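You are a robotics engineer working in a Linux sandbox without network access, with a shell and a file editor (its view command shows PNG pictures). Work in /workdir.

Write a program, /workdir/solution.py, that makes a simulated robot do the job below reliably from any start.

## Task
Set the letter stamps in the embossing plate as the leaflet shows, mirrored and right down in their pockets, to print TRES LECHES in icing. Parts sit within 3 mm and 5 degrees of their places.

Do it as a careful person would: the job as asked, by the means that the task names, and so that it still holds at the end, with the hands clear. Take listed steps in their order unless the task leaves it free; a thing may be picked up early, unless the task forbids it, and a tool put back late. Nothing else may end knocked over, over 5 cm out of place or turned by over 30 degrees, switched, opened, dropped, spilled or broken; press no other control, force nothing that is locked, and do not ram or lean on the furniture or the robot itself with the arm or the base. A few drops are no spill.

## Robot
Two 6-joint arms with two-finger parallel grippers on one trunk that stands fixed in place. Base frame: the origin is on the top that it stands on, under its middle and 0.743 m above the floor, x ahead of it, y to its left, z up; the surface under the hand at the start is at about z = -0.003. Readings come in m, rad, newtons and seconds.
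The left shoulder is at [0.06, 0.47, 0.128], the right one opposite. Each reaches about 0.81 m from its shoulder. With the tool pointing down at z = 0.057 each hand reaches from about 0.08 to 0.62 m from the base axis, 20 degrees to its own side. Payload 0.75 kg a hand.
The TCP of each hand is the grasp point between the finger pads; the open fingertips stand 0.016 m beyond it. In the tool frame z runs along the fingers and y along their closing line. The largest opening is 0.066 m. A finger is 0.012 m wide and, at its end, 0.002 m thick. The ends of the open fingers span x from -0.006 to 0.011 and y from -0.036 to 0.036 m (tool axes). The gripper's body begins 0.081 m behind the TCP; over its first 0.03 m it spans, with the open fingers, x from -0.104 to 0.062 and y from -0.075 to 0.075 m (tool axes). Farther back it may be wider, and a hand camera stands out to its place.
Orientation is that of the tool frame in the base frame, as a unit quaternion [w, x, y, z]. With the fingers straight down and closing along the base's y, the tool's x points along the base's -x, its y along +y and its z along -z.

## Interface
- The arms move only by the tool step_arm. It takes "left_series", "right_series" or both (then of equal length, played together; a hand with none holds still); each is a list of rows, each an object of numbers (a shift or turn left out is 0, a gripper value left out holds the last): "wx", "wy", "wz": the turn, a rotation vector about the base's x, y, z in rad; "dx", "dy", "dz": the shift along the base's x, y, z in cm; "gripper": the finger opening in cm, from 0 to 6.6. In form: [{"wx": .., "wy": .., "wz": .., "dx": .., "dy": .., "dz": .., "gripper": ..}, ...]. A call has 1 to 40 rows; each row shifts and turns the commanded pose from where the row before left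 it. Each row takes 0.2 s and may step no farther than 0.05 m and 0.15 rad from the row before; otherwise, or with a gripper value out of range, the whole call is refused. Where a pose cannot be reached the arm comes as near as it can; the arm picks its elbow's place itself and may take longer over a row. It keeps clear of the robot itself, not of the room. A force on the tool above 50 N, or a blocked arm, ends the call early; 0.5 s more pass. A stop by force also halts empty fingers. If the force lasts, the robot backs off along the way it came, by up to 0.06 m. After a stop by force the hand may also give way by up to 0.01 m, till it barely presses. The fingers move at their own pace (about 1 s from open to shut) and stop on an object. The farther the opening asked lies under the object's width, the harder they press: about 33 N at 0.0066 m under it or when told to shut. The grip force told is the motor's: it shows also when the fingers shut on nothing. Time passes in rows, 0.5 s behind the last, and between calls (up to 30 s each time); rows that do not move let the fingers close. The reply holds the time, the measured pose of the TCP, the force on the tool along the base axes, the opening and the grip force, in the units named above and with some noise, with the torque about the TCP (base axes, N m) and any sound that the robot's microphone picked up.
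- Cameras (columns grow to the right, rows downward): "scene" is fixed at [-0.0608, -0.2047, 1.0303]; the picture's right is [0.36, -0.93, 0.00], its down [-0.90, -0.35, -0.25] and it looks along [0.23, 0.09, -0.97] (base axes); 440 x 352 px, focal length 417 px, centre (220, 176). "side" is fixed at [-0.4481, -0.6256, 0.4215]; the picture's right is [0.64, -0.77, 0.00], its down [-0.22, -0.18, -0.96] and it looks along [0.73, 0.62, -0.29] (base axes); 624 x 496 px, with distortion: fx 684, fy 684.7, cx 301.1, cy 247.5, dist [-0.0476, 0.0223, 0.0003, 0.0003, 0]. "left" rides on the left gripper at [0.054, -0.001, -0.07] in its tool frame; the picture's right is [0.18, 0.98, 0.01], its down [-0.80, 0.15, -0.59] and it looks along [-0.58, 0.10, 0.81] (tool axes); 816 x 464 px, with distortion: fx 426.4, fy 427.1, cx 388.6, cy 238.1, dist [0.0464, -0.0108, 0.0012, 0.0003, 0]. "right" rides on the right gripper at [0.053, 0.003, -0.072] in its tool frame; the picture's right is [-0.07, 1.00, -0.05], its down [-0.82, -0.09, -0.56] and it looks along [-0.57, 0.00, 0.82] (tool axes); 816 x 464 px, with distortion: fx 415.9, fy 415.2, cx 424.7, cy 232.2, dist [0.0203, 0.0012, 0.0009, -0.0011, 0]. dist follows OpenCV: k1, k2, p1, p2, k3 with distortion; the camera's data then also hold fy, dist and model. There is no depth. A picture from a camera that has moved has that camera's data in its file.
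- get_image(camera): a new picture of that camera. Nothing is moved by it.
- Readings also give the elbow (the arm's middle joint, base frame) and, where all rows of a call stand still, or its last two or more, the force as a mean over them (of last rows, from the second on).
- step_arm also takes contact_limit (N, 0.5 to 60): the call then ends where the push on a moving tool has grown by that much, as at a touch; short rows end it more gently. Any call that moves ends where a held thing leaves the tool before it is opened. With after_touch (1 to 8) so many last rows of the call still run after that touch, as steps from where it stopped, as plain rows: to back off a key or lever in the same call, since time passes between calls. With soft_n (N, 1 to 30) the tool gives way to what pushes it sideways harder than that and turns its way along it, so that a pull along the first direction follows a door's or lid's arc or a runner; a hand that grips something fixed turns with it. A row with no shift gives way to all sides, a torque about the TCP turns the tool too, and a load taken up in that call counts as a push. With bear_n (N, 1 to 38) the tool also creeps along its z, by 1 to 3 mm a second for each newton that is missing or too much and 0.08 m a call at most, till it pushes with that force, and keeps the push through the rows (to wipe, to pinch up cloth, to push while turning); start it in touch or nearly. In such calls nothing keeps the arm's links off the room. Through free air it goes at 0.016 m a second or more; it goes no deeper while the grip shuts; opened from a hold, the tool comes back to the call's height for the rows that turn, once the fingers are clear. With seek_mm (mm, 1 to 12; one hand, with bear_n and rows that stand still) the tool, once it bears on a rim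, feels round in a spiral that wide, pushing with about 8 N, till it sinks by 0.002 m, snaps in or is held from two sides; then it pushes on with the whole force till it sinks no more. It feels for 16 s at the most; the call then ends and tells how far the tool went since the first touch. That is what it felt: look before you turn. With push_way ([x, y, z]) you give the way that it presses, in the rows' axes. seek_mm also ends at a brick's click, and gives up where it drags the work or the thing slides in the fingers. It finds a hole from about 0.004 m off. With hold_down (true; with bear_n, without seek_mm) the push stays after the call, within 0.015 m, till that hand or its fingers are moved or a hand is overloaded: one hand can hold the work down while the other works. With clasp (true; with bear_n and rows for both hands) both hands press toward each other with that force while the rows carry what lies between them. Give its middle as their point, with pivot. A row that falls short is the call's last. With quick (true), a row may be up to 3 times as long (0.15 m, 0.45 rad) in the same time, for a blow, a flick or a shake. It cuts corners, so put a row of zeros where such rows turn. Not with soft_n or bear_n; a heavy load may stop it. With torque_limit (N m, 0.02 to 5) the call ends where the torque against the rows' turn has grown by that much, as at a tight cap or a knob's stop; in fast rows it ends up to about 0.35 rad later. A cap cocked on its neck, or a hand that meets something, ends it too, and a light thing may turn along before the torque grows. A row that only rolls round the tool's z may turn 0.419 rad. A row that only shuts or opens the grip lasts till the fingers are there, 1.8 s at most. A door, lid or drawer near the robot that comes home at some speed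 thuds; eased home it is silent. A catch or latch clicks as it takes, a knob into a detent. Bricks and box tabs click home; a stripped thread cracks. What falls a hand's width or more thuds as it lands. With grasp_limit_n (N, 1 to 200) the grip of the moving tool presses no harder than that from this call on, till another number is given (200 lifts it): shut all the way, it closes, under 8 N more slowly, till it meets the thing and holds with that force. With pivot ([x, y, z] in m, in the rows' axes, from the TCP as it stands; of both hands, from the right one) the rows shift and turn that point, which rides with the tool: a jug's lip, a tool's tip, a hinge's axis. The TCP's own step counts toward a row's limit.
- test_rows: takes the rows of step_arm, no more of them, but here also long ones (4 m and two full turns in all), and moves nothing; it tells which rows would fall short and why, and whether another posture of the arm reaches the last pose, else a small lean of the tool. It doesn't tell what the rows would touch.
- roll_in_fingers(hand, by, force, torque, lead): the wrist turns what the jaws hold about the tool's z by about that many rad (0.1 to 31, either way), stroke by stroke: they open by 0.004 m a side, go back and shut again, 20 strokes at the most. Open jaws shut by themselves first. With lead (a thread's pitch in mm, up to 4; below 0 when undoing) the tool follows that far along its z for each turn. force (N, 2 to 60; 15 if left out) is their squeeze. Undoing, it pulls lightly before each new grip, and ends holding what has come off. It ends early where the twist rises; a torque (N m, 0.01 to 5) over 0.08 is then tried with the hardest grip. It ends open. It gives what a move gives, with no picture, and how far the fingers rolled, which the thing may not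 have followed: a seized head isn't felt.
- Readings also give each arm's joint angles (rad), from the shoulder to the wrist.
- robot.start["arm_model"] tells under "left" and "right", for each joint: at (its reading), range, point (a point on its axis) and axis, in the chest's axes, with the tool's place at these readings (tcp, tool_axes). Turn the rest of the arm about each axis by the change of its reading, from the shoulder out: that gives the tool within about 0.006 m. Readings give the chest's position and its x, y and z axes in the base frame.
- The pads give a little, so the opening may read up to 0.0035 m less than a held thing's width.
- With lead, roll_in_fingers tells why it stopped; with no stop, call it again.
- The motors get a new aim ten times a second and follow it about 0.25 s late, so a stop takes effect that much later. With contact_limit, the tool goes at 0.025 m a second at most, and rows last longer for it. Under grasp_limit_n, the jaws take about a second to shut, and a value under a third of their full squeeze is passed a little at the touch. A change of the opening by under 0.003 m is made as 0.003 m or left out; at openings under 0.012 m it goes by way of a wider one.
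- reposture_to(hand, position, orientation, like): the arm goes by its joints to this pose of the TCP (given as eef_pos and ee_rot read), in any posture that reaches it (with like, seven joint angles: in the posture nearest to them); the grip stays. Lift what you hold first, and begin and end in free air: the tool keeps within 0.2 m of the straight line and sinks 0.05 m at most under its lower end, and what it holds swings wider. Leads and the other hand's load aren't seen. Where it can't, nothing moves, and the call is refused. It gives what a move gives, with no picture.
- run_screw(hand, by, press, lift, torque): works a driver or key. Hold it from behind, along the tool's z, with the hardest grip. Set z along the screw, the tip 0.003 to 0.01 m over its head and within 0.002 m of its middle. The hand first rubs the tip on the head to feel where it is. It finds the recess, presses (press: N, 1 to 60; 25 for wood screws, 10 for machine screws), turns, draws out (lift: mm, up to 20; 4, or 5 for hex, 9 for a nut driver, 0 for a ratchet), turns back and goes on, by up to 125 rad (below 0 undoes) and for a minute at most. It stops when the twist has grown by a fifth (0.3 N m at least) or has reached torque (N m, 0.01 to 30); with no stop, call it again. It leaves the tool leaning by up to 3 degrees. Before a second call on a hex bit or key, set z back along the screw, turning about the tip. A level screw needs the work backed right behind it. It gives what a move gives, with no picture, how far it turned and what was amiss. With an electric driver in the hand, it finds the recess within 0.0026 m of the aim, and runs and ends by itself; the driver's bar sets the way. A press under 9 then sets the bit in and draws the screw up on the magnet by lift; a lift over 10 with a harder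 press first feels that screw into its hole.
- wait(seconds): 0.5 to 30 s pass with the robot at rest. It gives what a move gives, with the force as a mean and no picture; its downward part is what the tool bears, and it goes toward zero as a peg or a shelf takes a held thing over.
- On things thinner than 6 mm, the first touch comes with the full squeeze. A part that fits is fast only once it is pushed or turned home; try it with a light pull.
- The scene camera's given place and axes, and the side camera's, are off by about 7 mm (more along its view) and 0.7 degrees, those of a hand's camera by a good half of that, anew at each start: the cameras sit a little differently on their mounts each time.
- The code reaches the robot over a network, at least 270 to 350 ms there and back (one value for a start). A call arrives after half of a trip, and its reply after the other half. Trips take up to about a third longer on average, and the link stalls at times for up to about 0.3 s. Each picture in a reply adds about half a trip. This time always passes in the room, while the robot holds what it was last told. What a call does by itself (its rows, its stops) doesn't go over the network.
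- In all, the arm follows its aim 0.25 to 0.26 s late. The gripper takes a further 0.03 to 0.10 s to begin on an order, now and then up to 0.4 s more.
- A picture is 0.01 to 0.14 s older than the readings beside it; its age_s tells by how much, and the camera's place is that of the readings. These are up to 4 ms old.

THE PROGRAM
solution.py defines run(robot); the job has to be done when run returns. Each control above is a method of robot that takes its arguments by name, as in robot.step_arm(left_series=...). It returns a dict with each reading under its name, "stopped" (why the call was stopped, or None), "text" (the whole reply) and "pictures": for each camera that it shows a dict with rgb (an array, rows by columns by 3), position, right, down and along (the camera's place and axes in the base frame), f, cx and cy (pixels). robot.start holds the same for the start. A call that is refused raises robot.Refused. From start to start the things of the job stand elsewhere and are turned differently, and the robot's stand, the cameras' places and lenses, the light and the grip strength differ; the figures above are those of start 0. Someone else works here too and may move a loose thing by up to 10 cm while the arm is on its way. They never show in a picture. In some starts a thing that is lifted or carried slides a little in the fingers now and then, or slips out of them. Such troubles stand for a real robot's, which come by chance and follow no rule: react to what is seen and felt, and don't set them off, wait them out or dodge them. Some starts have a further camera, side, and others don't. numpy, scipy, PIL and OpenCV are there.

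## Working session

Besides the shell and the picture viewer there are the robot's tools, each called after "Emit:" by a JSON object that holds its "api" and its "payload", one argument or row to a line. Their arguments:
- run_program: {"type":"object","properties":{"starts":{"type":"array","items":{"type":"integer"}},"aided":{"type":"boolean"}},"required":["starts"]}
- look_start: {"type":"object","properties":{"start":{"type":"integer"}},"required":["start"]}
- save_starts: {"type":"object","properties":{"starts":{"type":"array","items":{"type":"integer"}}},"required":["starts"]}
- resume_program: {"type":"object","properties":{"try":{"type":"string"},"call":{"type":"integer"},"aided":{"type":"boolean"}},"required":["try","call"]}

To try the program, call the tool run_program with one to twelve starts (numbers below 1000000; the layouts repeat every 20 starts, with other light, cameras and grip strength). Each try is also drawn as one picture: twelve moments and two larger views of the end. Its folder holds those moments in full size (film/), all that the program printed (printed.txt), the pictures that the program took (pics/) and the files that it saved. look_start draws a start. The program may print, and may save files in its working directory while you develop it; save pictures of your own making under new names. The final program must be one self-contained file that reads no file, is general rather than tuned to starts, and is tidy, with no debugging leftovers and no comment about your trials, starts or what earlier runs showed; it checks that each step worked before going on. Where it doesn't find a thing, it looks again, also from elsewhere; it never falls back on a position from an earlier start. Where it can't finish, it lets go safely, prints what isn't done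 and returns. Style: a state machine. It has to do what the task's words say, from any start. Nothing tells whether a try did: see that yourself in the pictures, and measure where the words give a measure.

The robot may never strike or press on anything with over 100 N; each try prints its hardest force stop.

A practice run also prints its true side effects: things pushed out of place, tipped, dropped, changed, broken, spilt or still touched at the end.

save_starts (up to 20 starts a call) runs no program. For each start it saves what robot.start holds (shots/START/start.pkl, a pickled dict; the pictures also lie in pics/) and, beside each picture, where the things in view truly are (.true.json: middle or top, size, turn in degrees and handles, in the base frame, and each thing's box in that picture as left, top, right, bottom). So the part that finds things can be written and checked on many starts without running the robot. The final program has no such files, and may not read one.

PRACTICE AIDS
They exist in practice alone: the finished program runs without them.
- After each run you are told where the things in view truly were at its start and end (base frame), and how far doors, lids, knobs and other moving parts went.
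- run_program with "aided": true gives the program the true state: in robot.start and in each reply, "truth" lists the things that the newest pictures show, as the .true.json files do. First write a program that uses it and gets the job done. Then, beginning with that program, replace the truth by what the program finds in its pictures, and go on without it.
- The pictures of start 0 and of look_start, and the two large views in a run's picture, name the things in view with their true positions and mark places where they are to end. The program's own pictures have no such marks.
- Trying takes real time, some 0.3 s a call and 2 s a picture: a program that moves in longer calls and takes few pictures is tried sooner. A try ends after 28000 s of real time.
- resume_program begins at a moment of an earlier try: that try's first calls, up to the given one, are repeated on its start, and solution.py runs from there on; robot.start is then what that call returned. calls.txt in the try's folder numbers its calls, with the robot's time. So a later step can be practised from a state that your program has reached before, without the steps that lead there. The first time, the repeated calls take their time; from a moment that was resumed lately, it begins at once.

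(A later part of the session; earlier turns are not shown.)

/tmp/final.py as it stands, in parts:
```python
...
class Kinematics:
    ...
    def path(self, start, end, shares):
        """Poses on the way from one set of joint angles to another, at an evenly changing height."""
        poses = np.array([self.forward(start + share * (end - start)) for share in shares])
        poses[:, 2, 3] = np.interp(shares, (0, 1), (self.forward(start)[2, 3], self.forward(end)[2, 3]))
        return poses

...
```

Emit:
{"api": "run_program", "payload": {
  "starts": [81,82,83,84,85,89,90,91,92,95,98,99]
}}

```text
start 81: the program ran to its end; ended at 1602 s after 968 calls; force stops 0; side effects: none; picture: runs/015_start81/film.png
truly, at the start (base frame, m): embossing plate middle [0.355, -0.052, 0.006], turned -98.0 degrees; letter t stamp middle [0.328, -0.237, 0.014], turned 98.0 degrees; letter r stamp middle [0.368, -0.3, 0.014], turned 27.0 degrees; letter e stamp middle [0.202, -0.366, 0.006], turned 110.0 degrees; letter s stamp middle [0.47, 0.126, 0.006], turned 106.0 degrees; letter l stamp middle [0.245, 0.242, 0.014], turned -116.0 degrees; letter e stamp middle [0.339, -0.385, 0.014], turned -109.0 degrees; letter c stamp middle [0.304, 0.249, 0.014], turned -169.0 degrees; letter h stamp middle [0.065, -0.193, 0.006], turned -124.0 degrees; letter e stamp middle [0.41, 0.283, 0.014], turned -97.0 degrees; letter s stamp middle [0.248, 0.337, 0.014], turned 157.0 degrees; letter a stamp middle [0.282, -0.238, 0.014], turned 91.0 degrees; letter board middle [0.342, -0.302, 0.0], turned -89.0 degrees; letter p stamp middle [0.265, 0.173, 0.014], turned -88.0 degrees; stamp board middle [0.331, 0.231, 0.0], turned -96.0 degrees; embosser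 leaflet middle [0.623, -0.055, 0.137], turned -88.0 degrees
truly, at the end (base frame, m): embossing plate middle [0.353, -0.047, 0.006], turned -100.0 degrees; letter t stamp middle [0.374, -0.091, 0.018], turned -100.0 degrees; letter r stamp middle [0.378, -0.065, 0.019], turned -100.0 degrees; letter e stamp middle [0.383, -0.038, 0.018], turned -100.0 degrees; letter s stamp middle [0.337, 0.024, 0.018], turned 80.0 degrees; letter l stamp middle [0.314, -0.109, 0.018], turned -100.0 degrees; letter e stamp middle [0.318, -0.082, 0.018], turned -100.0 degrees; letter c stamp middle [0.323, -0.056, 0.018], turned -100.0 degrees; letter h stamp middle [0.328, -0.029, 0.018], turned -100.0 degrees; letter e stamp middle [0.332, -0.002, 0.018], turned -100.0 degrees; letter s stamp middle [0.387, -0.012, 0.018], turned -100.0 degrees; letter board middle [0.342, -0.303, 0.0], turned -89.0 degrees; letter a stamp middle [0.281, -0.239, 0.014], turned 91.0 degrees; stamp board middle [0.331, 0.231, 0.0], turned -96.0 degrees; letter p stamp middle [0.265, 0.173, 0.014], turned -88.0 degrees
All stamps of TRES LECHES are set.

start 82: the program ran to its end; ended at 1187 s after 677 calls; force stops 0; side effects: none; picture: runs/015_start82/film.png
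truly, at the start (base frame, m): embossing plate middle [0.342, -0.055, 0.003], turned -99.0 degrees; letter t stamp middle [0.356, -0.196, 0.011], turned -73.0 degrees; letter r stamp middle [0.353, -0.298, 0.012], turned 110.0 degrees; letter e stamp middle [0.295, -0.459, 0.003], turned 71.0 degrees; letter s stamp middle [0.253, -0.318, 0.012], turned 72.0 degrees; letter l stamp middle [0.115, 0.176, 0.003], turned -9.0 degrees; letter e stamp middle [0.507, -0.433, 0.003], turned -7.0 degrees; letter c stamp middle [0.286, 0.213, 0.012], turned -121.0 degrees; letter h stamp middle [0.404, 0.154, 0.011], turned 157.0 degrees; letter e stamp middle [0.187, 0.314, 0.003], turned 124.0 degrees; letter s stamp middle [0.327, 0.198, 0.012], turned -85.0 degrees; letter p stamp middle [0.267, 0.148, 0.012], turned -82.0 degrees; embosser leaflet middle [0.572, -0.031, 0.136], turned -88.0 degrees; stamp board middle [0.32, 0.207, -0.003], turned -90.0 degrees; letter a stamp middle [0.27, -0.223, 0.011], turned 90.0 degrees; letter board middle [0.324, -0.281, -0.003], turned -90.0 degrees
truly, at the end (base frame, m): embossing plate middle [0.34, -0.053, 0.003], turned -100.0 degrees; letter t stamp middle [0.361, -0.098, 0.015], turned -100.0 degrees; letter r stamp middle [0.366, -0.071, 0.015], turned -100.0 degrees; letter e stamp middle [0.37, -0.045, 0.015], turned -100.0 degrees; letter s stamp middle [0.375, -0.018, 0.015], turned 80.0 degrees; letter l stamp middle [0.301, -0.115, 0.015], turned -100.0 degrees; letter e stamp middle [0.306, -0.088, 0.015], turned -100.0 degrees; letter c stamp middle [0.31, -0.061, 0.015], turned -100.0 degrees; letter h stamp middle [0.315, -0.035, 0.015], turned 80.0 degrees; letter e stamp middle [0.32, -0.008, 0.015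], turned -100.0 degrees; letter s stamp middle [0.325, 0.018, 0.015], turned 80.0 degrees; letter board middle [0.324, -0.281, -0.003], turned -90.0 degrees; letter a stamp middle [0.27, -0.223, 0.011], turned 90.0 degrees; stamp board middle [0.32, 0.207, -0.003], turned -90.0 degrees; letter p stamp middle [0.267, 0.148, 0.012], turned -82.0 degrees
All stamps of TRES LECHES are set.

start 83: the program ran to its end; ended at 1290 s after 774 calls; force stops 0; side effects: none; picture: runs/015_start83/film.png
truly, at the start (base frame, m): embossing plate middle [0.35, -0.064, 0.01], turned -115.0 degrees; letter t stamp middle [0.314, -0.253, 0.018], turned 160.0 degrees; letter r stamp middle [0.294, 0.205, 0.018], turned 20.0 degrees; letter e stamp middle [0.047, -0.191, 0.01], turned -56.0 degrees; letter s stamp middle [0.293, -0.398, 0.018], turned 113.0 degrees; letter l stamp middle [0.207, 0.34, 0.01], turned -63.0 degrees; letter e stamp middle [0.349, 0.159, 0.018], turned 16.0 degrees; letter c stamp middle [0.375, 0.126, 0.018], turned 148.0 degrees; letter h stamp middle [0.146, -0.255, 0.01], turned -90.0 degrees; letter e stamp middle [0.373, 0.316, 0.01], turned 11.0 degrees; letter s stamp middle [0.307, -0.342, 0.018], turned 79.0 degrees; letter p stamp middle [0.298, 0.128, 0.018], turned -89.0 degrees; letter a stamp middle [0.243, -0.258, 0.018], turned 83.0 degrees; letter board middle [0.291, -0.325, 0.004], turned -97.0 degrees; stamp board middle [0.361, 0.182, 0.004], turned -97.0 degrees; embosser leaflet middle [0.584, -0.08, 0.141], turned -103.0 degrees
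truly, at the end (base frame, m): embossing plate middle [0.35, -0.063, 0.01], turned -115.0 degrees; letter t stamp middle [0.359, -0.112, 0.022], turned -115.0 degrees; letter r stamp middle [0.37, -0.087, 0.022], turned -115.0 degrees; letter e stamp middle [0.342, -0.015, 0.022], turned -115.0 degrees; letter s stamp middle [0.393, -0.038, 0.022], turned 65.0 degrees; letter l stamp middle [0.297, -0.113, 0.022], turned -115.0 degrees; letter e stamp middle [0.381, -0.063, 0.022], turned -115.0 degrees; letter c stamp middle [0.319, -0.064, 0.022], turned -115.0 degrees; letter h stamp middle [0.331, -0.039, 0.022], turned -115.0 degrees; letter e stamp middle [0.308, -0.088, 0.022], turned -114.0 degrees; letter s stamp middle [0.353, 0.01, 0.022], turned 65.0 degrees; letter board middle [0.291, -0.325, 0.004], turned -97.0 degrees; letter a stamp middle [0.243, -0.258, 0.018], turned 83.0 degrees; stamp board middle [0.361, 0.182, 0.004], turned -97.0 degrees; letter p stamp middle [0.298, 0.128, 0.018], turned -89.0 degrees
All stamps of TRES LECHES are set.

start 84: the program ran to its end; ended at 1456 s after 844 calls; force stops 0; side effects: none; picture: runs/015_start84/film.png
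truly, at the start (base frame, m): embossing plate middle [0.325, 0.013, 0.008], turned -86.0 degrees; letter t stamp middle [0.327, 0.312, 0.017], turned -87.0 degrees; letter r stamp middle [0.117, 0.225, 0.009], turned 32.0 degrees; letter e stamp middle [0.226, 0.301, 0.017], turned 136.0 degrees; letter s stamp middle [0.341, 0.177, 0.017], turned 121.0 degrees; letter l stamp middle [0.273, -0.245, 0.017], turned -127.0 degrees; letter e stamp middle [0.479, -0.306, 0.008], turned 69.0 degrees; letter c stamp middle [0.238, -0.298, 0.017], turned -47.0 degrees; letter h stamp middle [0.24, 0.262, 0.017], turned -40.0 degrees; letter e stamp middle [0.399, -0.161, 0.017], turned -115.0 degrees; letter s stamp middle [0.316, -0.249, 0.017], turned 142.0 degrees; letter a stamp middle [0.258, -0.196, 0.017], turned 93.0 degrees; letter board middle [0.318, -0.255, 0.003], turned -87.0 degrees; letter p stamp middle [0.196, 0.166, 0.017], turned -75.0 degrees; embosser leaflet middle [0.541, 0.008, 0.127], turned -91.0 degrees; stamp board middle [0.245, 0.234, 0.003], turned -83.0 degrees
truly, at the end (base frame, m): embossing plate middle [0.325, 0.014, 0.008], turned -86.0 degrees; letter t stamp middle [0.355, -0.024, 0.02], turned -86.0 degrees; letter r stamp middle [0.353, 0.003, 0.021], turned -86.0 degrees; letter e stamp middle [0.299, -0.028, 0.02], turned -86.0 degrees; letter s stamp middle [0.35, 0.056, 0.021], turned -86.0 degrees; letter l stamp middle [0.302, -0.055, 0.02], turned -86.0 degrees; letter e stamp middle [0.294, 0.053, 0.02], turned -86.0 degrees; letter c stamp middle [0.298, -0.001, 0.021], turned -86.0 degrees; letter h stamp middle [0.296, 0.026, 0.02], turned -85.0 degrees; letter e stamp middle [0.352, 0.029, 0.02], turned -86.0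 degrees; letter s stamp middle [0.292, 0.08, 0.021], turned 94.0 degrees; letter board middle [0.318, -0.255, 0.003], turned -87.0 degrees; stamp board middle [0.245, 0.234, 0.003], turned -83.0 degrees; letter a stamp middle [0.258, -0.196, 0.017], turned 93.0 degrees; letter p stamp middle [0.196, 0.166, 0.017], turned -75.0 degrees
All stamps of TRES LECHES are set.

start 85: the program ran to its end; ended at 1690 s after 1026 calls; force stops 0; side effects: none; picture: runs/015_start85/film.png
truly, at the start (base frame, m): embossing plate middle [0.366, 0.062, 0.0], turned -85.0 degrees; letter t stamp middle [0.395, -0.114, 0.008], turned 99.0 degrees; letter r stamp middle [0.195, 0.218, 0.0], turned -142.0 degrees; letter e stamp middle [0.195, -0.136, 0.0], turned -45.0 degrees; letter s stamp middle [0.373, -0.26, 0.008], turned 109.0 degrees; letter l stamp middle [0.24, 0.493, 0.0], turned 86.0 degrees; letter e stamp middle [0.43, 0.255, 0.008], turned -88.0 degrees; letter c stamp middle [0.353, 0.288, 0.008], turned 68.0 degrees; letter h stamp middle [0.352, -0.216, 0.008], turned 141.0 degrees; letter e stamp middle [0.214, 0.369, 0.0], turned -144.0 degrees; letter s stamp middle [0.289, -0.228, 0.008], turned 51.0 degrees; letter p stamp middle [0.292, 0.268, 0.008], turned -81.0 degrees; letter a stamp middle [0.297, -0.145, 0.008], turned 86.0 degrees; letter board middle [0.347, -0.206, -0.006], turned -94.0 degrees; stamp board middle [0.344, 0.327, -0.006], turned -89.0 degrees; embosser leaflet middle [0.607, 0.109, 0.133], turned -100.0 degrees
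truly, at the end (base frame, m): embossing plate middle [0.361, 0.054, 0.0], turned -82.0 degrees; letter t stamp middle [0.394, 0.018, 0.012], turned -82.0 degrees; letter r stamp middle [0.39, 0.045, 0.012], turned -82.0 degrees; letter e stamp middle [0.327, 0.09, 0.012], turned -82.0 degrees; letter s stamp middle [0.323, 0.116, 0.012], turned -82.0 degrees; letter l stamp middle [0.343, -0.017, 0.012], turned -82.0 degrees; letter e stamp middle [0.339, 0.01, 0.012], turned -82.0 degrees; letter c stamp middle [0.335, 0.036, 0.012], turned -82.0 degrees; letter h stamp middle [0.331, 0.063, 0.012], turned 98.0 degrees; letter e stamp middle [0.386, 0.071, 0.012], turned -82.0 degrees; letter s stamp middle [0.383, 0.097, 0.012], turned -82.0 degrees; stamp board middle [0.343, 0.327, -0.006], turned -89.0 degrees; letter p stamp middle [0.291, 0.269, 0.008], turned -81.0 degrees; letter board middle [0.347, -0.206, -0.006], turned -94.0 degrees; letter a stamp middle [0.297, -0.145, 0.008], turned 86.0 degrees
All stamps of TRES LECHES are set.

start 89: the program ran to its end; ended at 1013 s after 609 calls; force stops 0; side effects: none; picture: runs/015_start89/film.png
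truly, at the start (base frame, m): embossing plate middle [0.282, -0.058, 0.0], turned -87.0 degrees; letter t stamp middle [0.338, -0.235, 0.008], turned -148.0 degrees; letter r stamp middle [0.28, -0.392, 0.008], turned -154.0 degrees; letter e stamp middle [0.066, -0.314, 0.0], turned 53.0 degrees; letter s stamp middle [0.279, 0.12, 0.008], turned 153.0 degrees; letter l stamp middle [0.29, 0.375, 0.0], turned 7.0 degrees; letter e stamp middle [0.226, 0.204, 0.008], turned -93.0 degrees; letter c stamp middle [0.359, -0.29, 0.008], turned -136.0 degrees; letter h stamp middle [0.19, -0.318, 0.008], turned -9.0 degrees; letter e stamp middle [0.418, 0.323, 0.0], turned 49.0 degrees; letter s stamp middle [0.296, 0.179, 0.008], turned 40.0 degrees; embosser leaflet middle [0.532, 0.003, 0.12], turned -81.0 degrees; letter a stamp middle [0.232, -0.247, 0.008], turned 92.0 degrees; letter p stamp middle [0.219, 0.144, 0.008], turned -82.0 degrees; letter board middle [0.29, -0.306, -0.006], turned -88.0 degrees; stamp board middle [0.276, 0.205, -0.006], turned -90.0 degrees
truly, at the end (base frame, m): embossing plate middle [0.283, -0.058, 0.0], turned -87.0 degrees; letter t stamp middle [0.313, -0.096, 0.012], turned -87.0 degrees; letter r stamp middle [0.312, -0.069, 0.012], turned -86.0 degrees; letter e stamp middle [0.31, -0.042, 0.012], turned -87.0 degrees; letter s stamp middle [0.308, -0.015, 0.012], turned -86.0 degrees; letter l stamp middle [0.259, -0.126, 0.012], turned -86.0 degrees; letter e stamp middle [0.257, -0.1, 0.012], turned -87.0 degrees; letter c stamp middle [0.256, -0.073, 0.012], turned -86.0 degrees; letter h stamp middle [0.254, -0.046, 0.012], turned -86.0 degrees; letter e stamp middle [0.252, -0.019, 0.012], turned -86.0 degrees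; letter s stamp middle [0.251, 0.008, 0.012], turned 93.0 degrees; letter board middle [0.29, -0.306, -0.006], turned -88.0 degrees; letter a stamp middle [0.232, -0.247, 0.008], turned 92.0 degrees; stamp board middle [0.276, 0.205, -0.006], turned -90.0 degrees; letter p stamp middle [0.219, 0.144, 0.008], turned -82.0 degrees
All stamps of TRES LECHES are set.

start 90: the program ran to its end; ended at 1507 s after 844 calls; force stops 0; side effects: none; picture: runs/015_start90/film.png
truly, at the start (base frame, m): embossing plate middle [0.284, -0.004, 0.008], turned -99.0 degrees; letter t stamp middle [0.309, -0.213, 0.017], turned 12.0 degrees; letter r stamp middle [0.222, -0.252, 0.017], turned -89.0 degrees; letter e stamp middle [0.175, -0.379, 0.009], turned -31.0 degrees; letter s stamp middle [0.18, -0.255, 0.017], turned -142.0 degrees; letter l stamp middle [0.164, 0.26, 0.017], turned 93.0 degrees; letter e stamp middle [0.341, -0.382, 0.009], turned 60.0 degrees; letter c stamp middle [0.256, 0.27, 0.017], turned -125.0 degrees; letter h stamp middle [0.336, 0.206, 0.017], turned -171.0 degrees; letter e stamp middle [0.397, 0.402, 0.009], turned -70.0 degrees; letter s stamp middle [0.233, 0.312, 0.017], turned 172.0 degrees; embosser leaflet middle [0.504, 0.001, 0.142], turned -99.0 degrees; letter board middle [0.237, -0.241, 0.003], turned -91.0 degrees; letter a stamp middle [0.184, -0.181, 0.017], turned 89.0 degrees; letter p stamp middle [0.191, 0.207, 0.017], turned -89.0 degrees; stamp board middle [0.252, 0.259, 0.003], turned -97.0 degrees
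truly, at the end (base frame, m): embossing plate middle [0.283, -0.005, 0.008], turned -100.0 degrees; letter t stamp middle [0.304, -0.049, 0.021], turned -100.0 degrees; letter r stamp middle [0.308, -0.023, 0.021], turned -99.0 degrees; letter e stamp middle [0.313, 0.004, 0.021], turned -99.0 degrees; letter s stamp middle [0.267, 0.067, 0.021], turned -100.0 degrees; letter l stamp middle [0.244, -0.067, 0.021], turned -100.0 degrees; letter e stamp middle [0.249, -0.04, 0.021], turned -99.0 degrees; letter c stamp middle [0.253, -0.013, 0.021], turned -100.0 degrees; letter h stamp middle [0.258, 0.013, 0.021], turned 81.0 degrees; letter e stamp middle [0.262, 0.04, 0.021], turned -100.0 degrees; letter s stamp middle [0.317, 0.03, 0.021], turned 80.0 degrees; stamp board middle [0.251, 0.26, 0.003], turned -97.0 degrees; letter board middle [0.232, -0.247, 0.003], turned -91.0 degrees; letter p stamp middle [0.19, 0.208, 0.017], turned -89.0 degrees; letter a stamp middle [0.179, -0.188, 0.017], turned 89.0 degrees
All stamps of TRES LECHES are set.

start 91: the program ran to its end; ended at 1101 s after 656 calls; force stops 0; side effects: none; picture: runs/015_start91/film.png
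truly, at the start (base frame, m): embossing plate middle [0.36, 0.05, 0.005], turned -104.0 degrees; letter t stamp middle [0.342, -0.102, 0.006], turned -94.0 degrees; letter r stamp middle [0.19, 0.222, 0.006], turned 121.0 degrees; letter e stamp middle [0.352, 0.25, 0.014], turned -164.0 degrees; letter s stamp middle [0.285, 0.308, 0.015], turned 134.0 degrees; letter l stamp middle [0.275, -0.355, 0.014], turned 154.0 degrees; letter e stamp middle [0.355, -0.32, 0.014], turned -86.0 degrees; letter c stamp middle [0.247, -0.256, 0.014], turned -145.0 degrees; letter h stamp middle [0.397, 0.218, 0.014], turned 83.0 degrees; letter e stamp middle [0.351, 0.347, 0.014], turned -78.0 degrees; letter s stamp middle [0.335, -0.249, 0.014], turned 119.0 degrees; letter p stamp middle [0.286, 0.212, 0.015], turned -77.0 degrees; stamp board middle [0.333, 0.273, 0.0], turned -85.0 degrees; letter a stamp middle [0.266, -0.21, 0.014], turned 100.0 degrees; letter board middle [0.327, -0.256, 0.0], turned -80.0 degrees; embosser leaflet middle [0.623, 0.07, 0.129], turned -94.0 degrees
truly, at the end (base frame, m): embossing plate middle [0.361, 0.051, 0.005], turned -104.0 degrees; letter t stamp middle [0.379, 0.005, 0.018], turned -104.0 degrees; letter r stamp middle [0.385, 0.03, 0.018], turned -105.0 degrees; letter e stamp middle [0.344, 0.097, 0.018], turned -104.0 degrees; letter s stamp middle [0.399, 0.082, 0.018], turned -104.0 degrees; letter l stamp middle [0.318, -0.008, 0.018], turned -105.0 degrees; letter e stamp middle [0.324, 0.018, 0.018], turned -105.0 degrees; letter c stamp middle [0.331, 0.044, 0.018], turned -104.0 degrees; letter h stamp middle [0.338, 0.07, 0.018], turned -104.0 degrees; letter e stamp middle [0.392, 0.056, 0.018], turned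 -104.0 degrees; letter s stamp middle [0.351, 0.123, 0.018], turned -103.0 degrees; stamp board middle [0.333, 0.273, 0.0], turned -85.0 degrees; letter board middle [0.325, -0.257, 0.0], turned -80.0 degrees; letter p stamp middle [0.286, 0.212, 0.015], turned -77.0 degrees; letter a stamp middle [0.265, -0.21, 0.014], turned 100.0 degrees
All stamps of TRES LECHES are set.

start 92: the program ran to its end; ended at 1114 s after 664 calls; force stops 0; side effects: none; picture: runs/015_start92/film.png
truly, at the start (base frame, m): embossing plate middle [0.36, -0.015, 0.003], turned -80.0 degrees; letter t stamp middle [0.206, 0.263, 0.011], turned -69.0 degrees; letter r stamp middle [0.27, 0.254, 0.011], turned 154.0 degrees; letter e stamp middle [0.29, -0.457, 0.003], turned 117.0 degrees; letter s stamp middle [0.374, 0.126, 0.004], turned -15.0 degrees; letter l stamp middle [0.189, 0.321, 0.011], turned 118.0 degrees; letter e stamp middle [0.391, -0.253, 0.011], turned 158.0 degrees; letter c stamp middle [0.437, -0.3, 0.011], turned 98.0 degrees; letter h stamp middle [0.279, -0.242, 0.011], turned 134.0 degrees; letter e stamp middle [0.255, 0.346, 0.011], turned 63.0 degrees; letter s stamp middle [0.44, -0.186, 0.011], turned -100.0 degrees; letter p stamp middle [0.235, 0.208, 0.011], turned -76.0 degrees; letter a stamp middle [0.311, -0.184, 0.011], turned 93.0 degrees; letter board middle [0.368, -0.24, -0.003], turned -87.0 degrees; stamp board middle [0.283, 0.272, -0.003], turned -84.0 degrees; embosser leaflet middle [0.599, -0.012, 0.132], turned -80.0 degrees
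truly, at the end (base frame, m): embossing plate middle [0.361, -0.015, 0.003], turned -80.0 degrees; letter t stamp middle [0.395, -0.05, 0.015], turned -80.0 degrees; letter r stamp middle [0.391, -0.024, 0.016], turned -80.0 degrees; letter e stamp middle [0.34, -0.06, 0.015], turned -80.0 degrees; letter s stamp middle [0.381, 0.029, 0.016], turned -80.0 degrees; letter l stamp middle [0.345, -0.087, 0.015], turned -80.0 degrees; letter e stamp middle [0.326, 0.02, 0.015], turned -80.0 degrees; letter c stamp middle [0.336, -0.033, 0.016], turned -80.0 degrees; letter h stamp middle [0.331, -0.007, 0.015], turned 100.0 degrees; letter e stamp middle [0.386, 0.003, 0.015], turned -79.0 degrees; letter s stamp middle [0.321, 0.047, 0.016], turned -80.0 degrees; stamp board middle [0.283, 0.272, -0.003], turned -84.0 degrees; letter board middle [0.368, -0.24, -0.003], turned -87.0 degrees; letter p stamp middle [0.235, 0.208, 0.011], turned -76.0 degrees; letter a stamp middle [0.311, -0.184, 0.011], turned 93.0 degrees
All stamps of TRES LECHES are set.

start 95: the program ran to its end; ended at 1053 s after 621 calls; force stops 0; side effects: none; picture: runs/015_start95/film.png
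truly, at the start (base frame, m): embossing plate middle [0.332, 0.069, 0.002], turned -93.0 degrees; letter t stamp middle [0.319, -0.165, 0.01], turned -115.0 degrees; letter r stamp middle [0.221, 0.264, 0.01], turned 124.0 degrees; letter e stamp middle [0.174, -0.211, 0.002], turned -47.0 degrees; letter s stamp middle [0.389, 0.227, 0.01], turned -88.0 degrees; letter l stamp middle [0.383, -0.144, 0.01], turned 137.0 degrees; letter e stamp middle [0.288, -0.265, 0.01], turned 112.0 degrees; letter c stamp middle [0.347, 0.298, 0.01], turned -141.0 degrees; letter h stamp middle [0.143, -0.097, 0.002], turned -101.0 degrees; letter e stamp middle [0.342, 0.371, 0.01], turned -152.0 degrees; letter s stamp middle [0.228, 0.341, 0.01], turned -53.0 degrees; letter a stamp middle [0.269, -0.108, 0.01], turned 83.0 degrees; letter board middle [0.315, -0.172, -0.004], turned -97.0 degrees; letter p stamp middle [0.257, 0.247, 0.01], turned -79.0 degrees; stamp board middle [0.307, 0.308, -0.004], turned -87.0 degrees; embosser leaflet middle [0.585, 0.113, 0.13], turned -89.0 degrees
truly, at the end (base frame, m): embossing plate middle [0.332, 0.069, 0.002], turned -93.0 degrees; letter t stamp middle [0.358, 0.027, 0.014], turned -93.0 degrees; letter r stamp middle [0.36, 0.054, 0.014], turned -93.0 degrees; letter e stamp middle [0.302, 0.03, 0.014], turned -93.0 degrees; letter s stamp middle [0.308, 0.137, 0.014], turned 87.0 degrees; letter l stamp middle [0.301, 0.003, 0.014], turned -93.0 degrees; letter e stamp middle [0.307, 0.111, 0.014], turned -93.0 degrees; letter c stamp middle [0.304, 0.056, 0.014], turned -93.0 degrees; letter h stamp middle [0.305, 0.084, 0.014], turned 87.0 degrees; letter e stamp middle [0.361, 0.081, 0.014], turned -93.0 degrees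; letter s stamp middle [0.362, 0.108, 0.014], turned -93.0 degrees; stamp board middle [0.307, 0.308, -0.004], turned -87.0 degrees; letter p stamp middle [0.257, 0.247, 0.01], turned -79.0 degrees; letter board middle [0.315, -0.172, -0.004], turned -97.0 degrees; letter a stamp middle [0.269, -0.108, 0.01], turned 83.0 degrees
All stamps of TRES LECHES are set.

start 98: the program ran to its end; ended at 1025 s after 636 calls; force stops 0; side effects: none; picture: runs/015_start98/film.png
truly, at the start (base frame, m): embossing plate middle [0.236, 0.027, 0.008], turned -95.0 degrees; letter t stamp middle [0.232, -0.119, 0.016], turned 70.0 degrees; letter r stamp middle [0.139, 0.259, 0.017], turned -60.0 degrees; letter e stamp middle [0.218, 0.293, 0.016], turned -170.0 degrees; letter s stamp middle [0.305, 0.158, 0.008], turned -126.0 degrees; letter l stamp middle [0.042, 0.252, 0.008], turned -153.0 degrees; letter e stamp middle [0.211, -0.295, 0.016], turned -13.0 degrees; letter c stamp middle [0.123, -0.287, 0.017], turned -48.0 degrees; letter h stamp middle [0.088, -0.207, 0.016], turned -50.0 degrees; letter e stamp middle [0.232, -0.201, 0.016], turned -46.0 degrees; letter s stamp middle [0.321, 0.293, 0.017], turned 73.0 degrees; embosser leaflet middle [0.465, -0.004, 0.141], turned -91.0 degrees; letter board middle [0.191, -0.202, 0.002], turned -95.0 degrees; letter p stamp middle [0.173, 0.227, 0.017], turned -87.0 degrees; letter a stamp middle [0.138, -0.134, 0.016], turned 85.0 degrees; stamp board middle [0.237, 0.286, 0.002], turned -95.0 degrees
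truly, at the end (base frame, m): embossing plate middle [0.237, 0.025, 0.008], turned -95.0 degrees; letter t stamp middle [0.261, -0.018, 0.02], turned -95.0 degrees; letter r stamp middle [0.263, 0.009, 0.02], turned -95.0 degrees; letter e stamp middle [0.266, 0.036, 0.02], turned -95.0 degrees; letter s stamp middle [0.268, 0.063, 0.02], turned -95.0 degrees; letter l stamp middle [0.202, -0.04, 0.02], turned -95.0 degrees; letter e stamp middle [0.205, -0.013, 0.02], turned -96.0 degrees; letter c stamp middle [0.208, 0.014, 0.02], turned -96.0 degrees; letter h stamp middle [0.21, 0.041, 0.02], turned 85.0 degrees; letter e stamp middle [0.212, 0.068, 0.02], turned -95.0 degrees; letter s stamp middle [0.215, 0.094, 0.02], turned 85.0 degrees; stamp board middle [0.236, 0.289, 0.002], turned -94.0 degrees; letter p stamp middle [0.174, 0.229, 0.017], turned -86.0 degrees; letter board middle [0.191, -0.202, 0.002], turned -95.0 degrees; letter a stamp middle [0.138, -0.134, 0.016], turned 85.0 degrees
All stamps of TRES LECHES are set.

start 99: the program ran to its end; ended at 1189 s after 699 calls; force stops 0; side effects: none; picture: runs/015_start99/film.png
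truly, at the start (base frame, m): embossing plate middle [0.27, 0.045, 0.005], turned -92.0 degrees; letter t stamp middle [0.314, -0.092, 0.006], turned 125.0 degrees; letter r stamp middle [0.215, 0.318, 0.015], turned 53.0 degrees; letter e stamp middle [0.306, -0.186, 0.014], turned -49.0 degrees; letter s stamp middle [0.353, -0.317, 0.015], turned 122.0 degrees; letter l stamp middle [0.214, 0.458, 0.006], turned -93.0 degrees; letter e stamp middle [0.323, 0.218, 0.014], turned -62.0 degrees; letter c stamp middle [0.225, -0.303, 0.014], turned 179.0 degrees; letter h stamp middle [0.226, -0.247, 0.014], turned -80.0 degrees; letter e stamp middle [0.272, 0.423, 0.006], turned -105.0 degrees; letter s stamp middle [0.333, 0.269, 0.015], turned 11.0 degrees; letter a stamp middle [0.225, -0.171, 0.014], turned 87.0 degrees; letter board middle [0.277, -0.235, 0.0], turned -93.0 degrees; letter p stamp middle [0.229, 0.23, 0.015], turned -85.0 degrees; embosser leaflet middle [0.546, 0.059, 0.123], turned -104.0 degrees; stamp board middle [0.289, 0.288, 0.0], turned -93.0 degrees
truly, at the end (base frame, m): embossing plate middle [0.27, 0.044, 0.005], turned -91.0 degrees; letter t stamp middle [0.297, 0.003, 0.018], turned -91.0 degrees; letter r stamp middle [0.297, 0.029, 0.018], turned -91.0 degrees; letter e stamp middle [0.242, 0.085, 0.018], turned -91.0 degrees; letter s stamp middle [0.243, 0.112, 0.018], turned 89.0 degrees; letter l stamp middle [0.24, -0.023, 0.018], turned -91.0 degrees; letter e stamp middle [0.241, 0.004, 0.018], turned -91.0 degrees; letter c stamp middle [0.241, 0.031, 0.018], turned -91.0 degrees; letter h stamp middle [0.242, 0.058, 0.018], turned -91.0 degrees; letter e stamp middle [0.298, 0.056, 0.018], turned -91.0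 degrees; letter s stamp middle [0.298, 0.084, 0.018], turned 89.0 degrees; stamp board middle [0.289, 0.288, 0.0], turned -93.0 degrees; letter p stamp middle [0.229, 0.23, 0.015], turned -85.0 degrees; letter board middle [0.277, -0.235, 0.0], turned -93.0 degrees; letter a stamp middle [0.225, -0.171, 0.014], turned 87.0 degrees
All stamps of TRES LECHES are set.
```

```bash
cd /workdir && cat > v/chk.py <<'EOF'
import sys,numpy as np
P=[(l,((len(w)-1)/2-i)*27,y) for w,y in(("tres",28),("leches",-28)) for i,l in enumerate(w)]
for line in sys.stdin:
    if not line.strip(): continue
    n,rest=line.split(':');parts=[p.split() for p in rest.split(';')]
    px,py,pz,pa=map(float,parts[0]);c,s=np.cos(np.radians(pa)),np.sin(np.radians(pa));used=set();D=[];A=[];H=[]
    for l,*v in parts[1:]:
        x,y,z,a=map(float,v);u,w=c*(x-px)+s*(y-py),-s*(x-px)+c*(y-py)
        d,k=min((np.hypot(u-p[1],w-p[2]),k) for k,p in enumerate(P) if p[0]==l);used.add(k)
        m=180 if l in'sh' else 360;D.append(d);A.append(abs((a-pa+m/2)%m-m/2));H.append(z-pz)
    print(n,'pockets',len(used),f'worst {max(D):.1f} mm {max(A):.0f} deg, height over plate middle {min(H):.0f}..{max(H):.0f}')
EOF
cat > v/end15.txt <<'EOF'
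81: 353 -47 6 -100;t 374 -91 18 -100;r 378 -65 19 -100;e 383 -38 18 -100;s 337 24 18 80;l 314 -109 18 -100;e 318 -82 18 -100;c 323 -56 18 -100;h 328 -29 18 -100;e 332 -2 18 -100;s 387 -12 18 -100
82: 340 -53 3 -100;t 361 -98 15 -100;r 366 -71 15 -100;e 370 -45 15 -100;s 375 -18 15 80;l 301 -115 15 -100;e 306 -88 15 -100;c 310 -61 15 -100;h 315 -35 15 80;e 320 -8 15 -100;s 325 18 15 80
83: 350 -63 10 -115;t 359 -112 22 -115;r 370 -87 22 -115;e 342 -15 22 -115;s 393 -38 22 65;l 297 -113 22 -115;e 381 -63 22 -115;c 319 -64 22 -115;h 331 -39 22 -115;e 308 -88 22 -114;s 353 10 22 65
84: 325 14 8 -86;t 355 -24 20 -86;r 353 3 21 -86;e 299 -28 20 -86;s 350 56 21 -86;l 302 -55 20 -86;e 294 53 20 -86;c 298 -1 21 -86;h 296 26 20 -85;e 352 29 20 -86;s 292 80 21 94
85: 361 54 0 -82;t 394 18 12 -82;r 390 45 12 -82;e 327 90 12 -82;s 323 116 12 -82;l 343 -17 12 -82;e 339 10 12 -82;c 335 36 12 -82;h 331 63 12 98;e 386 71 12 -82;s 383 97 12 -82
89: 283 -58 0 -87;t 313 -96 12 -87;r 312 -69 12 -86;e 310 -42 12 -87;s 308 -15 12 -86;l 259 -126 12 -86;e 257 -100 12 -87;c 256 -73 12 -86;h 254 -46 12 -86;e 252 -19 12 -86;s 251 8 12 93
90: 283 -5 8 -100;t 304 -49 21 -100;r 308 -23 21 -99;e 313 4 21 -99;s 267 67 21 -100;l 244 -67 21 -100;e 249 -40 21 -99;c 253 -13 21 -100;h 258 13 21 81;e 262 40 21 -100;s 317 30 21 80
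91: 361 51 5 -104;t 379 5 18 -104;r 385 30 18 -105;e 344 97 18 -104;s 399 82 18 -104;l 318 -8 18 -105;e 324 18 18 -105;c 331 44 18 -104;h 338 70 18 -104;e 392 56 18 -104;s 351 123 18 -103
92: 361 -15 3 -80;t 395 -50 15 -80;r 391 -24 16 -80;e 340 -60 15 -80;s 381 29 16 -80;l 345 -87 15 -80;e 326 20 15 -80;c 336 -33 16 -80;h 331 -7 15 100;e 386 3 15 -79;s 321 47 16 -80
95: 332 69 2 -93;t 358 27 14 -93;r 360 54 14 -93;e 302 30 14 -93;s 308 137 14 87;l 301 3 14 -93;e 307 111 14 -93;c 304 56 14 -93;h 305 84 14 87;e 361 81 14 -93;s 362 108 14 -93
98: 237 25 8 -95;t 261 -18 20 -95;r 263 9 20 -95;e 266 36 20 -95;s 268 63 20 -95;l 202 -40 20 -95;e 205 -13 20 -96;c 208 14 20 -96;h 210 41 20 85;e 212 68 20 -95;s 215 94 20 85
99: 270 44 5 -91;t 297 3 18 -91;r 297 29 18 -91;e 242 85 18 -91;s 243 112 18 89;l 240 -23 18 -91;e 241 4 18 -91;c 241 31 18 -91;h 242 58 18 -91;e 298 56 18 -91;s 298 84 18 89
EOF
python3 v/chk.py < v/end15.txt; sed -n 100,135p runs/015_start85/calls.txt | cut -c1-200; ls runs/015_start85 runs/015_start85/pics | head -30; ls runs/015_start85/pics | wc -l
```

```text
81 pockets 10 worst 0.9 mm 0 deg, height over plate middle 12..13
82 pockets 10 worst 0.9 mm 0 deg, height over plate middle 12..12
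83 pockets 10 worst 1.1 mm 1 deg, height over plate middle 12..12
84 pockets 10 worst 1.0 mm 1 deg, height over plate middle 12..13
85 pockets 10 worst 1.3 mm 0 deg, height over plate middle 12..12
89 pockets 10 worst 1.4 mm 1 deg, height over plate middle 12..12
90 pockets 10 worst 0.9 mm 1 deg, height over plate middle 13..13
91 pockets 10 worst 1.8 mm 1 deg, height over plate middle 13..13
92 pockets 10 worst 0.9 mm 1 deg, height over plate middle 12..13
95 pockets 10 worst 1.2 mm 0 deg, height over plate middle 12..12
98 pockets 10 worst 1.2 mm 1 deg, height over plate middle 12..12
99 pockets 10 worst 1.3 mm 0 deg, height over plate middle 13..13
100 149.4 s test_rows
101 149.7 s test_rows
102 150.1 s test_rows
103 153.1 s step_arm
104 154.8 s step_arm
105 157.0 s step_arm
106 159.0 s step_arm
107 159.3 s get_image
108 163.6 s step_arm
109 165.6 s step_arm
110 167.4 s step_arm
111 169.1 s step_arm
112 171.1 s step_arm
113 172.9 s step_arm
114 174.6 s step_arm
115 176.6 s step_arm
116 178.8 s step_arm
117 179.2 s test_rows
118 185.6 s step_arm
119 187.3 s step_arm
120 187.6 s get_image
121 190.3 s step_arm
122 192.5 s step_arm
123 192.8 s get_image
124 195.6 s step_arm
125 197.7 s step_arm
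126 198.0 s get_image
127 200.2 s step_arm
128 201.8 s step_arm
129 203.4 s step_arm
130 205.1 s step_arm
131 206.7 s step_arm
132 208.4 s step_arm
133 210.0 s step_arm
134 211.6 s step_arm
135 213.2 s step_arm
runs/015_start85:
calls.txt
film
film.png
pics
printed.txt
solution.py

runs/015_start85/pics:
000_left.json
000_left.png
000_right.json
000_right.png
000_scene.json
000_scene.png
000_side.json
000_side.png
001_left.json
001_left.png
002_right.json
002_right.png
006_scene.json
006_scene.png
011_left.json
011_left.png
016_left.json
016_left.png
020_left.json
020_left.png
026_left.json
292
```

View /workdir/runs/015_start85/film.png

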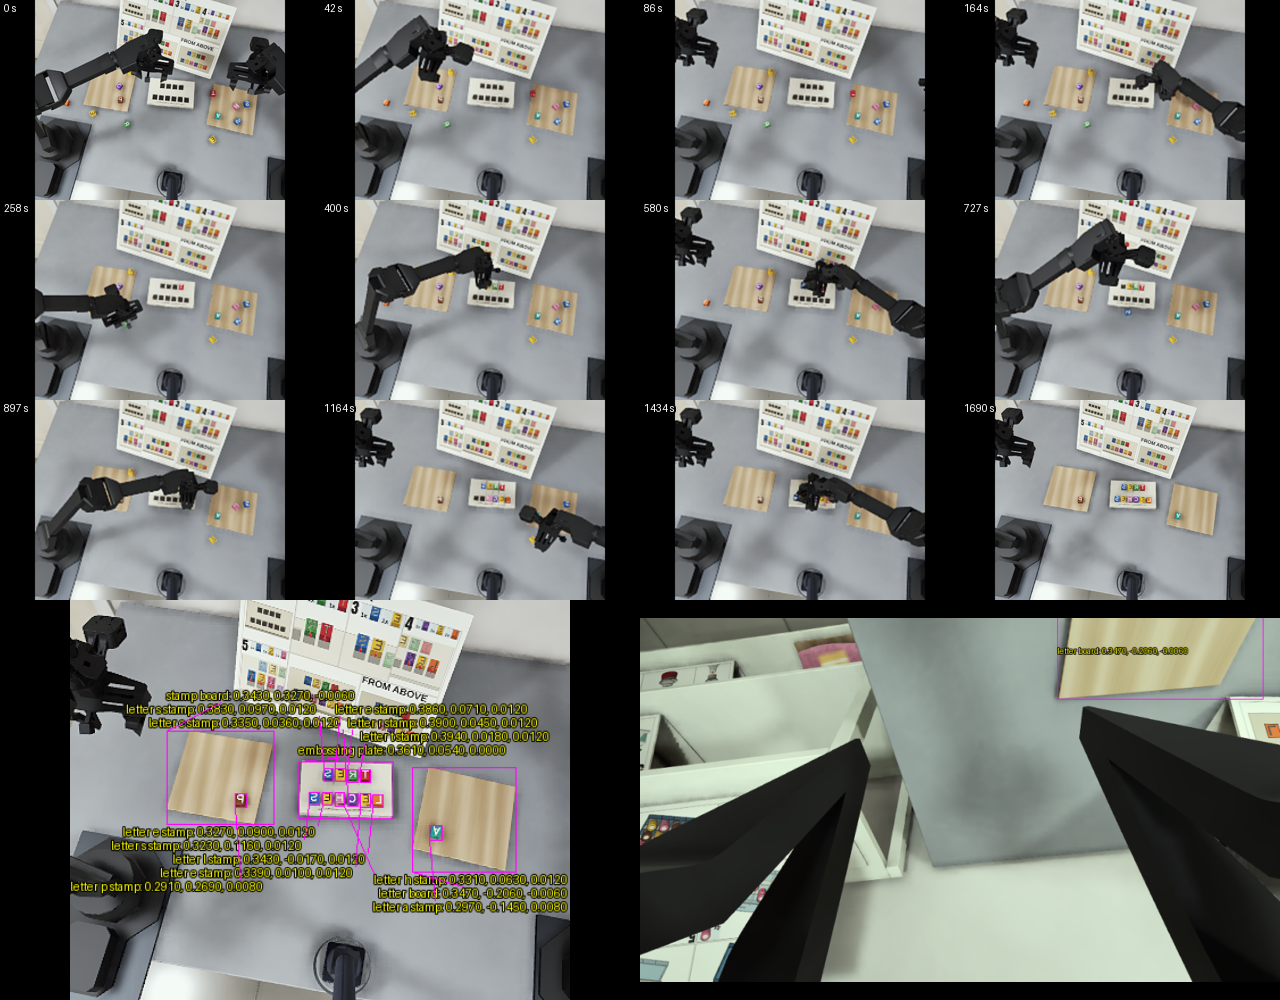

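```bash
cd /workdir && cat > v/sheet.py <<'EOF'
import sys,glob,cv2,os,numpy as np
d,out=sys.argv[1:3];lo=int(sys.argv[3]) if len(sys.argv)>3 else 96;hi=int(sys.argv[4]) if len(sys.argv)>4 else 9999
F=sorted((int(os.path.basename(f).split('_')[0]),f) for f in glob.glob(f'/workdir/runs/{d}/pics/*.png'));F=[x for x in F if lo<=x[0]<=hi]
cols=int(np.ceil(np.sqrt(len(F))));w=1900//cols;h=w*2//3;T=[]
for n,f in F:
    im=cv2.imread(f)[40:440,108:708];im=cv2.resize(im,(w,h),interpolation=cv2.INTER_AREA)
    cv2.putText(im,f"{n}{os.path.basename(f).split('_')[1][0]}",(2,13),0,.45,(0,0,255),1);T.append(im)
T+=[np.zeros_like(T[0])]*(-len(T)%cols)
cv2.imwrite(out,np.vstack([np.hstack(T[i:i+cols]) for i in range(0,len(T),cols)]));print(len(F))
EOF
python3 v/sheet.py 015_start85 v/s85.png; python3 v/sheet.py 015_start81 v/s81.png; python3 v/sheet.py 015_start90 v/s90.png
```

```text
122
127
97
```

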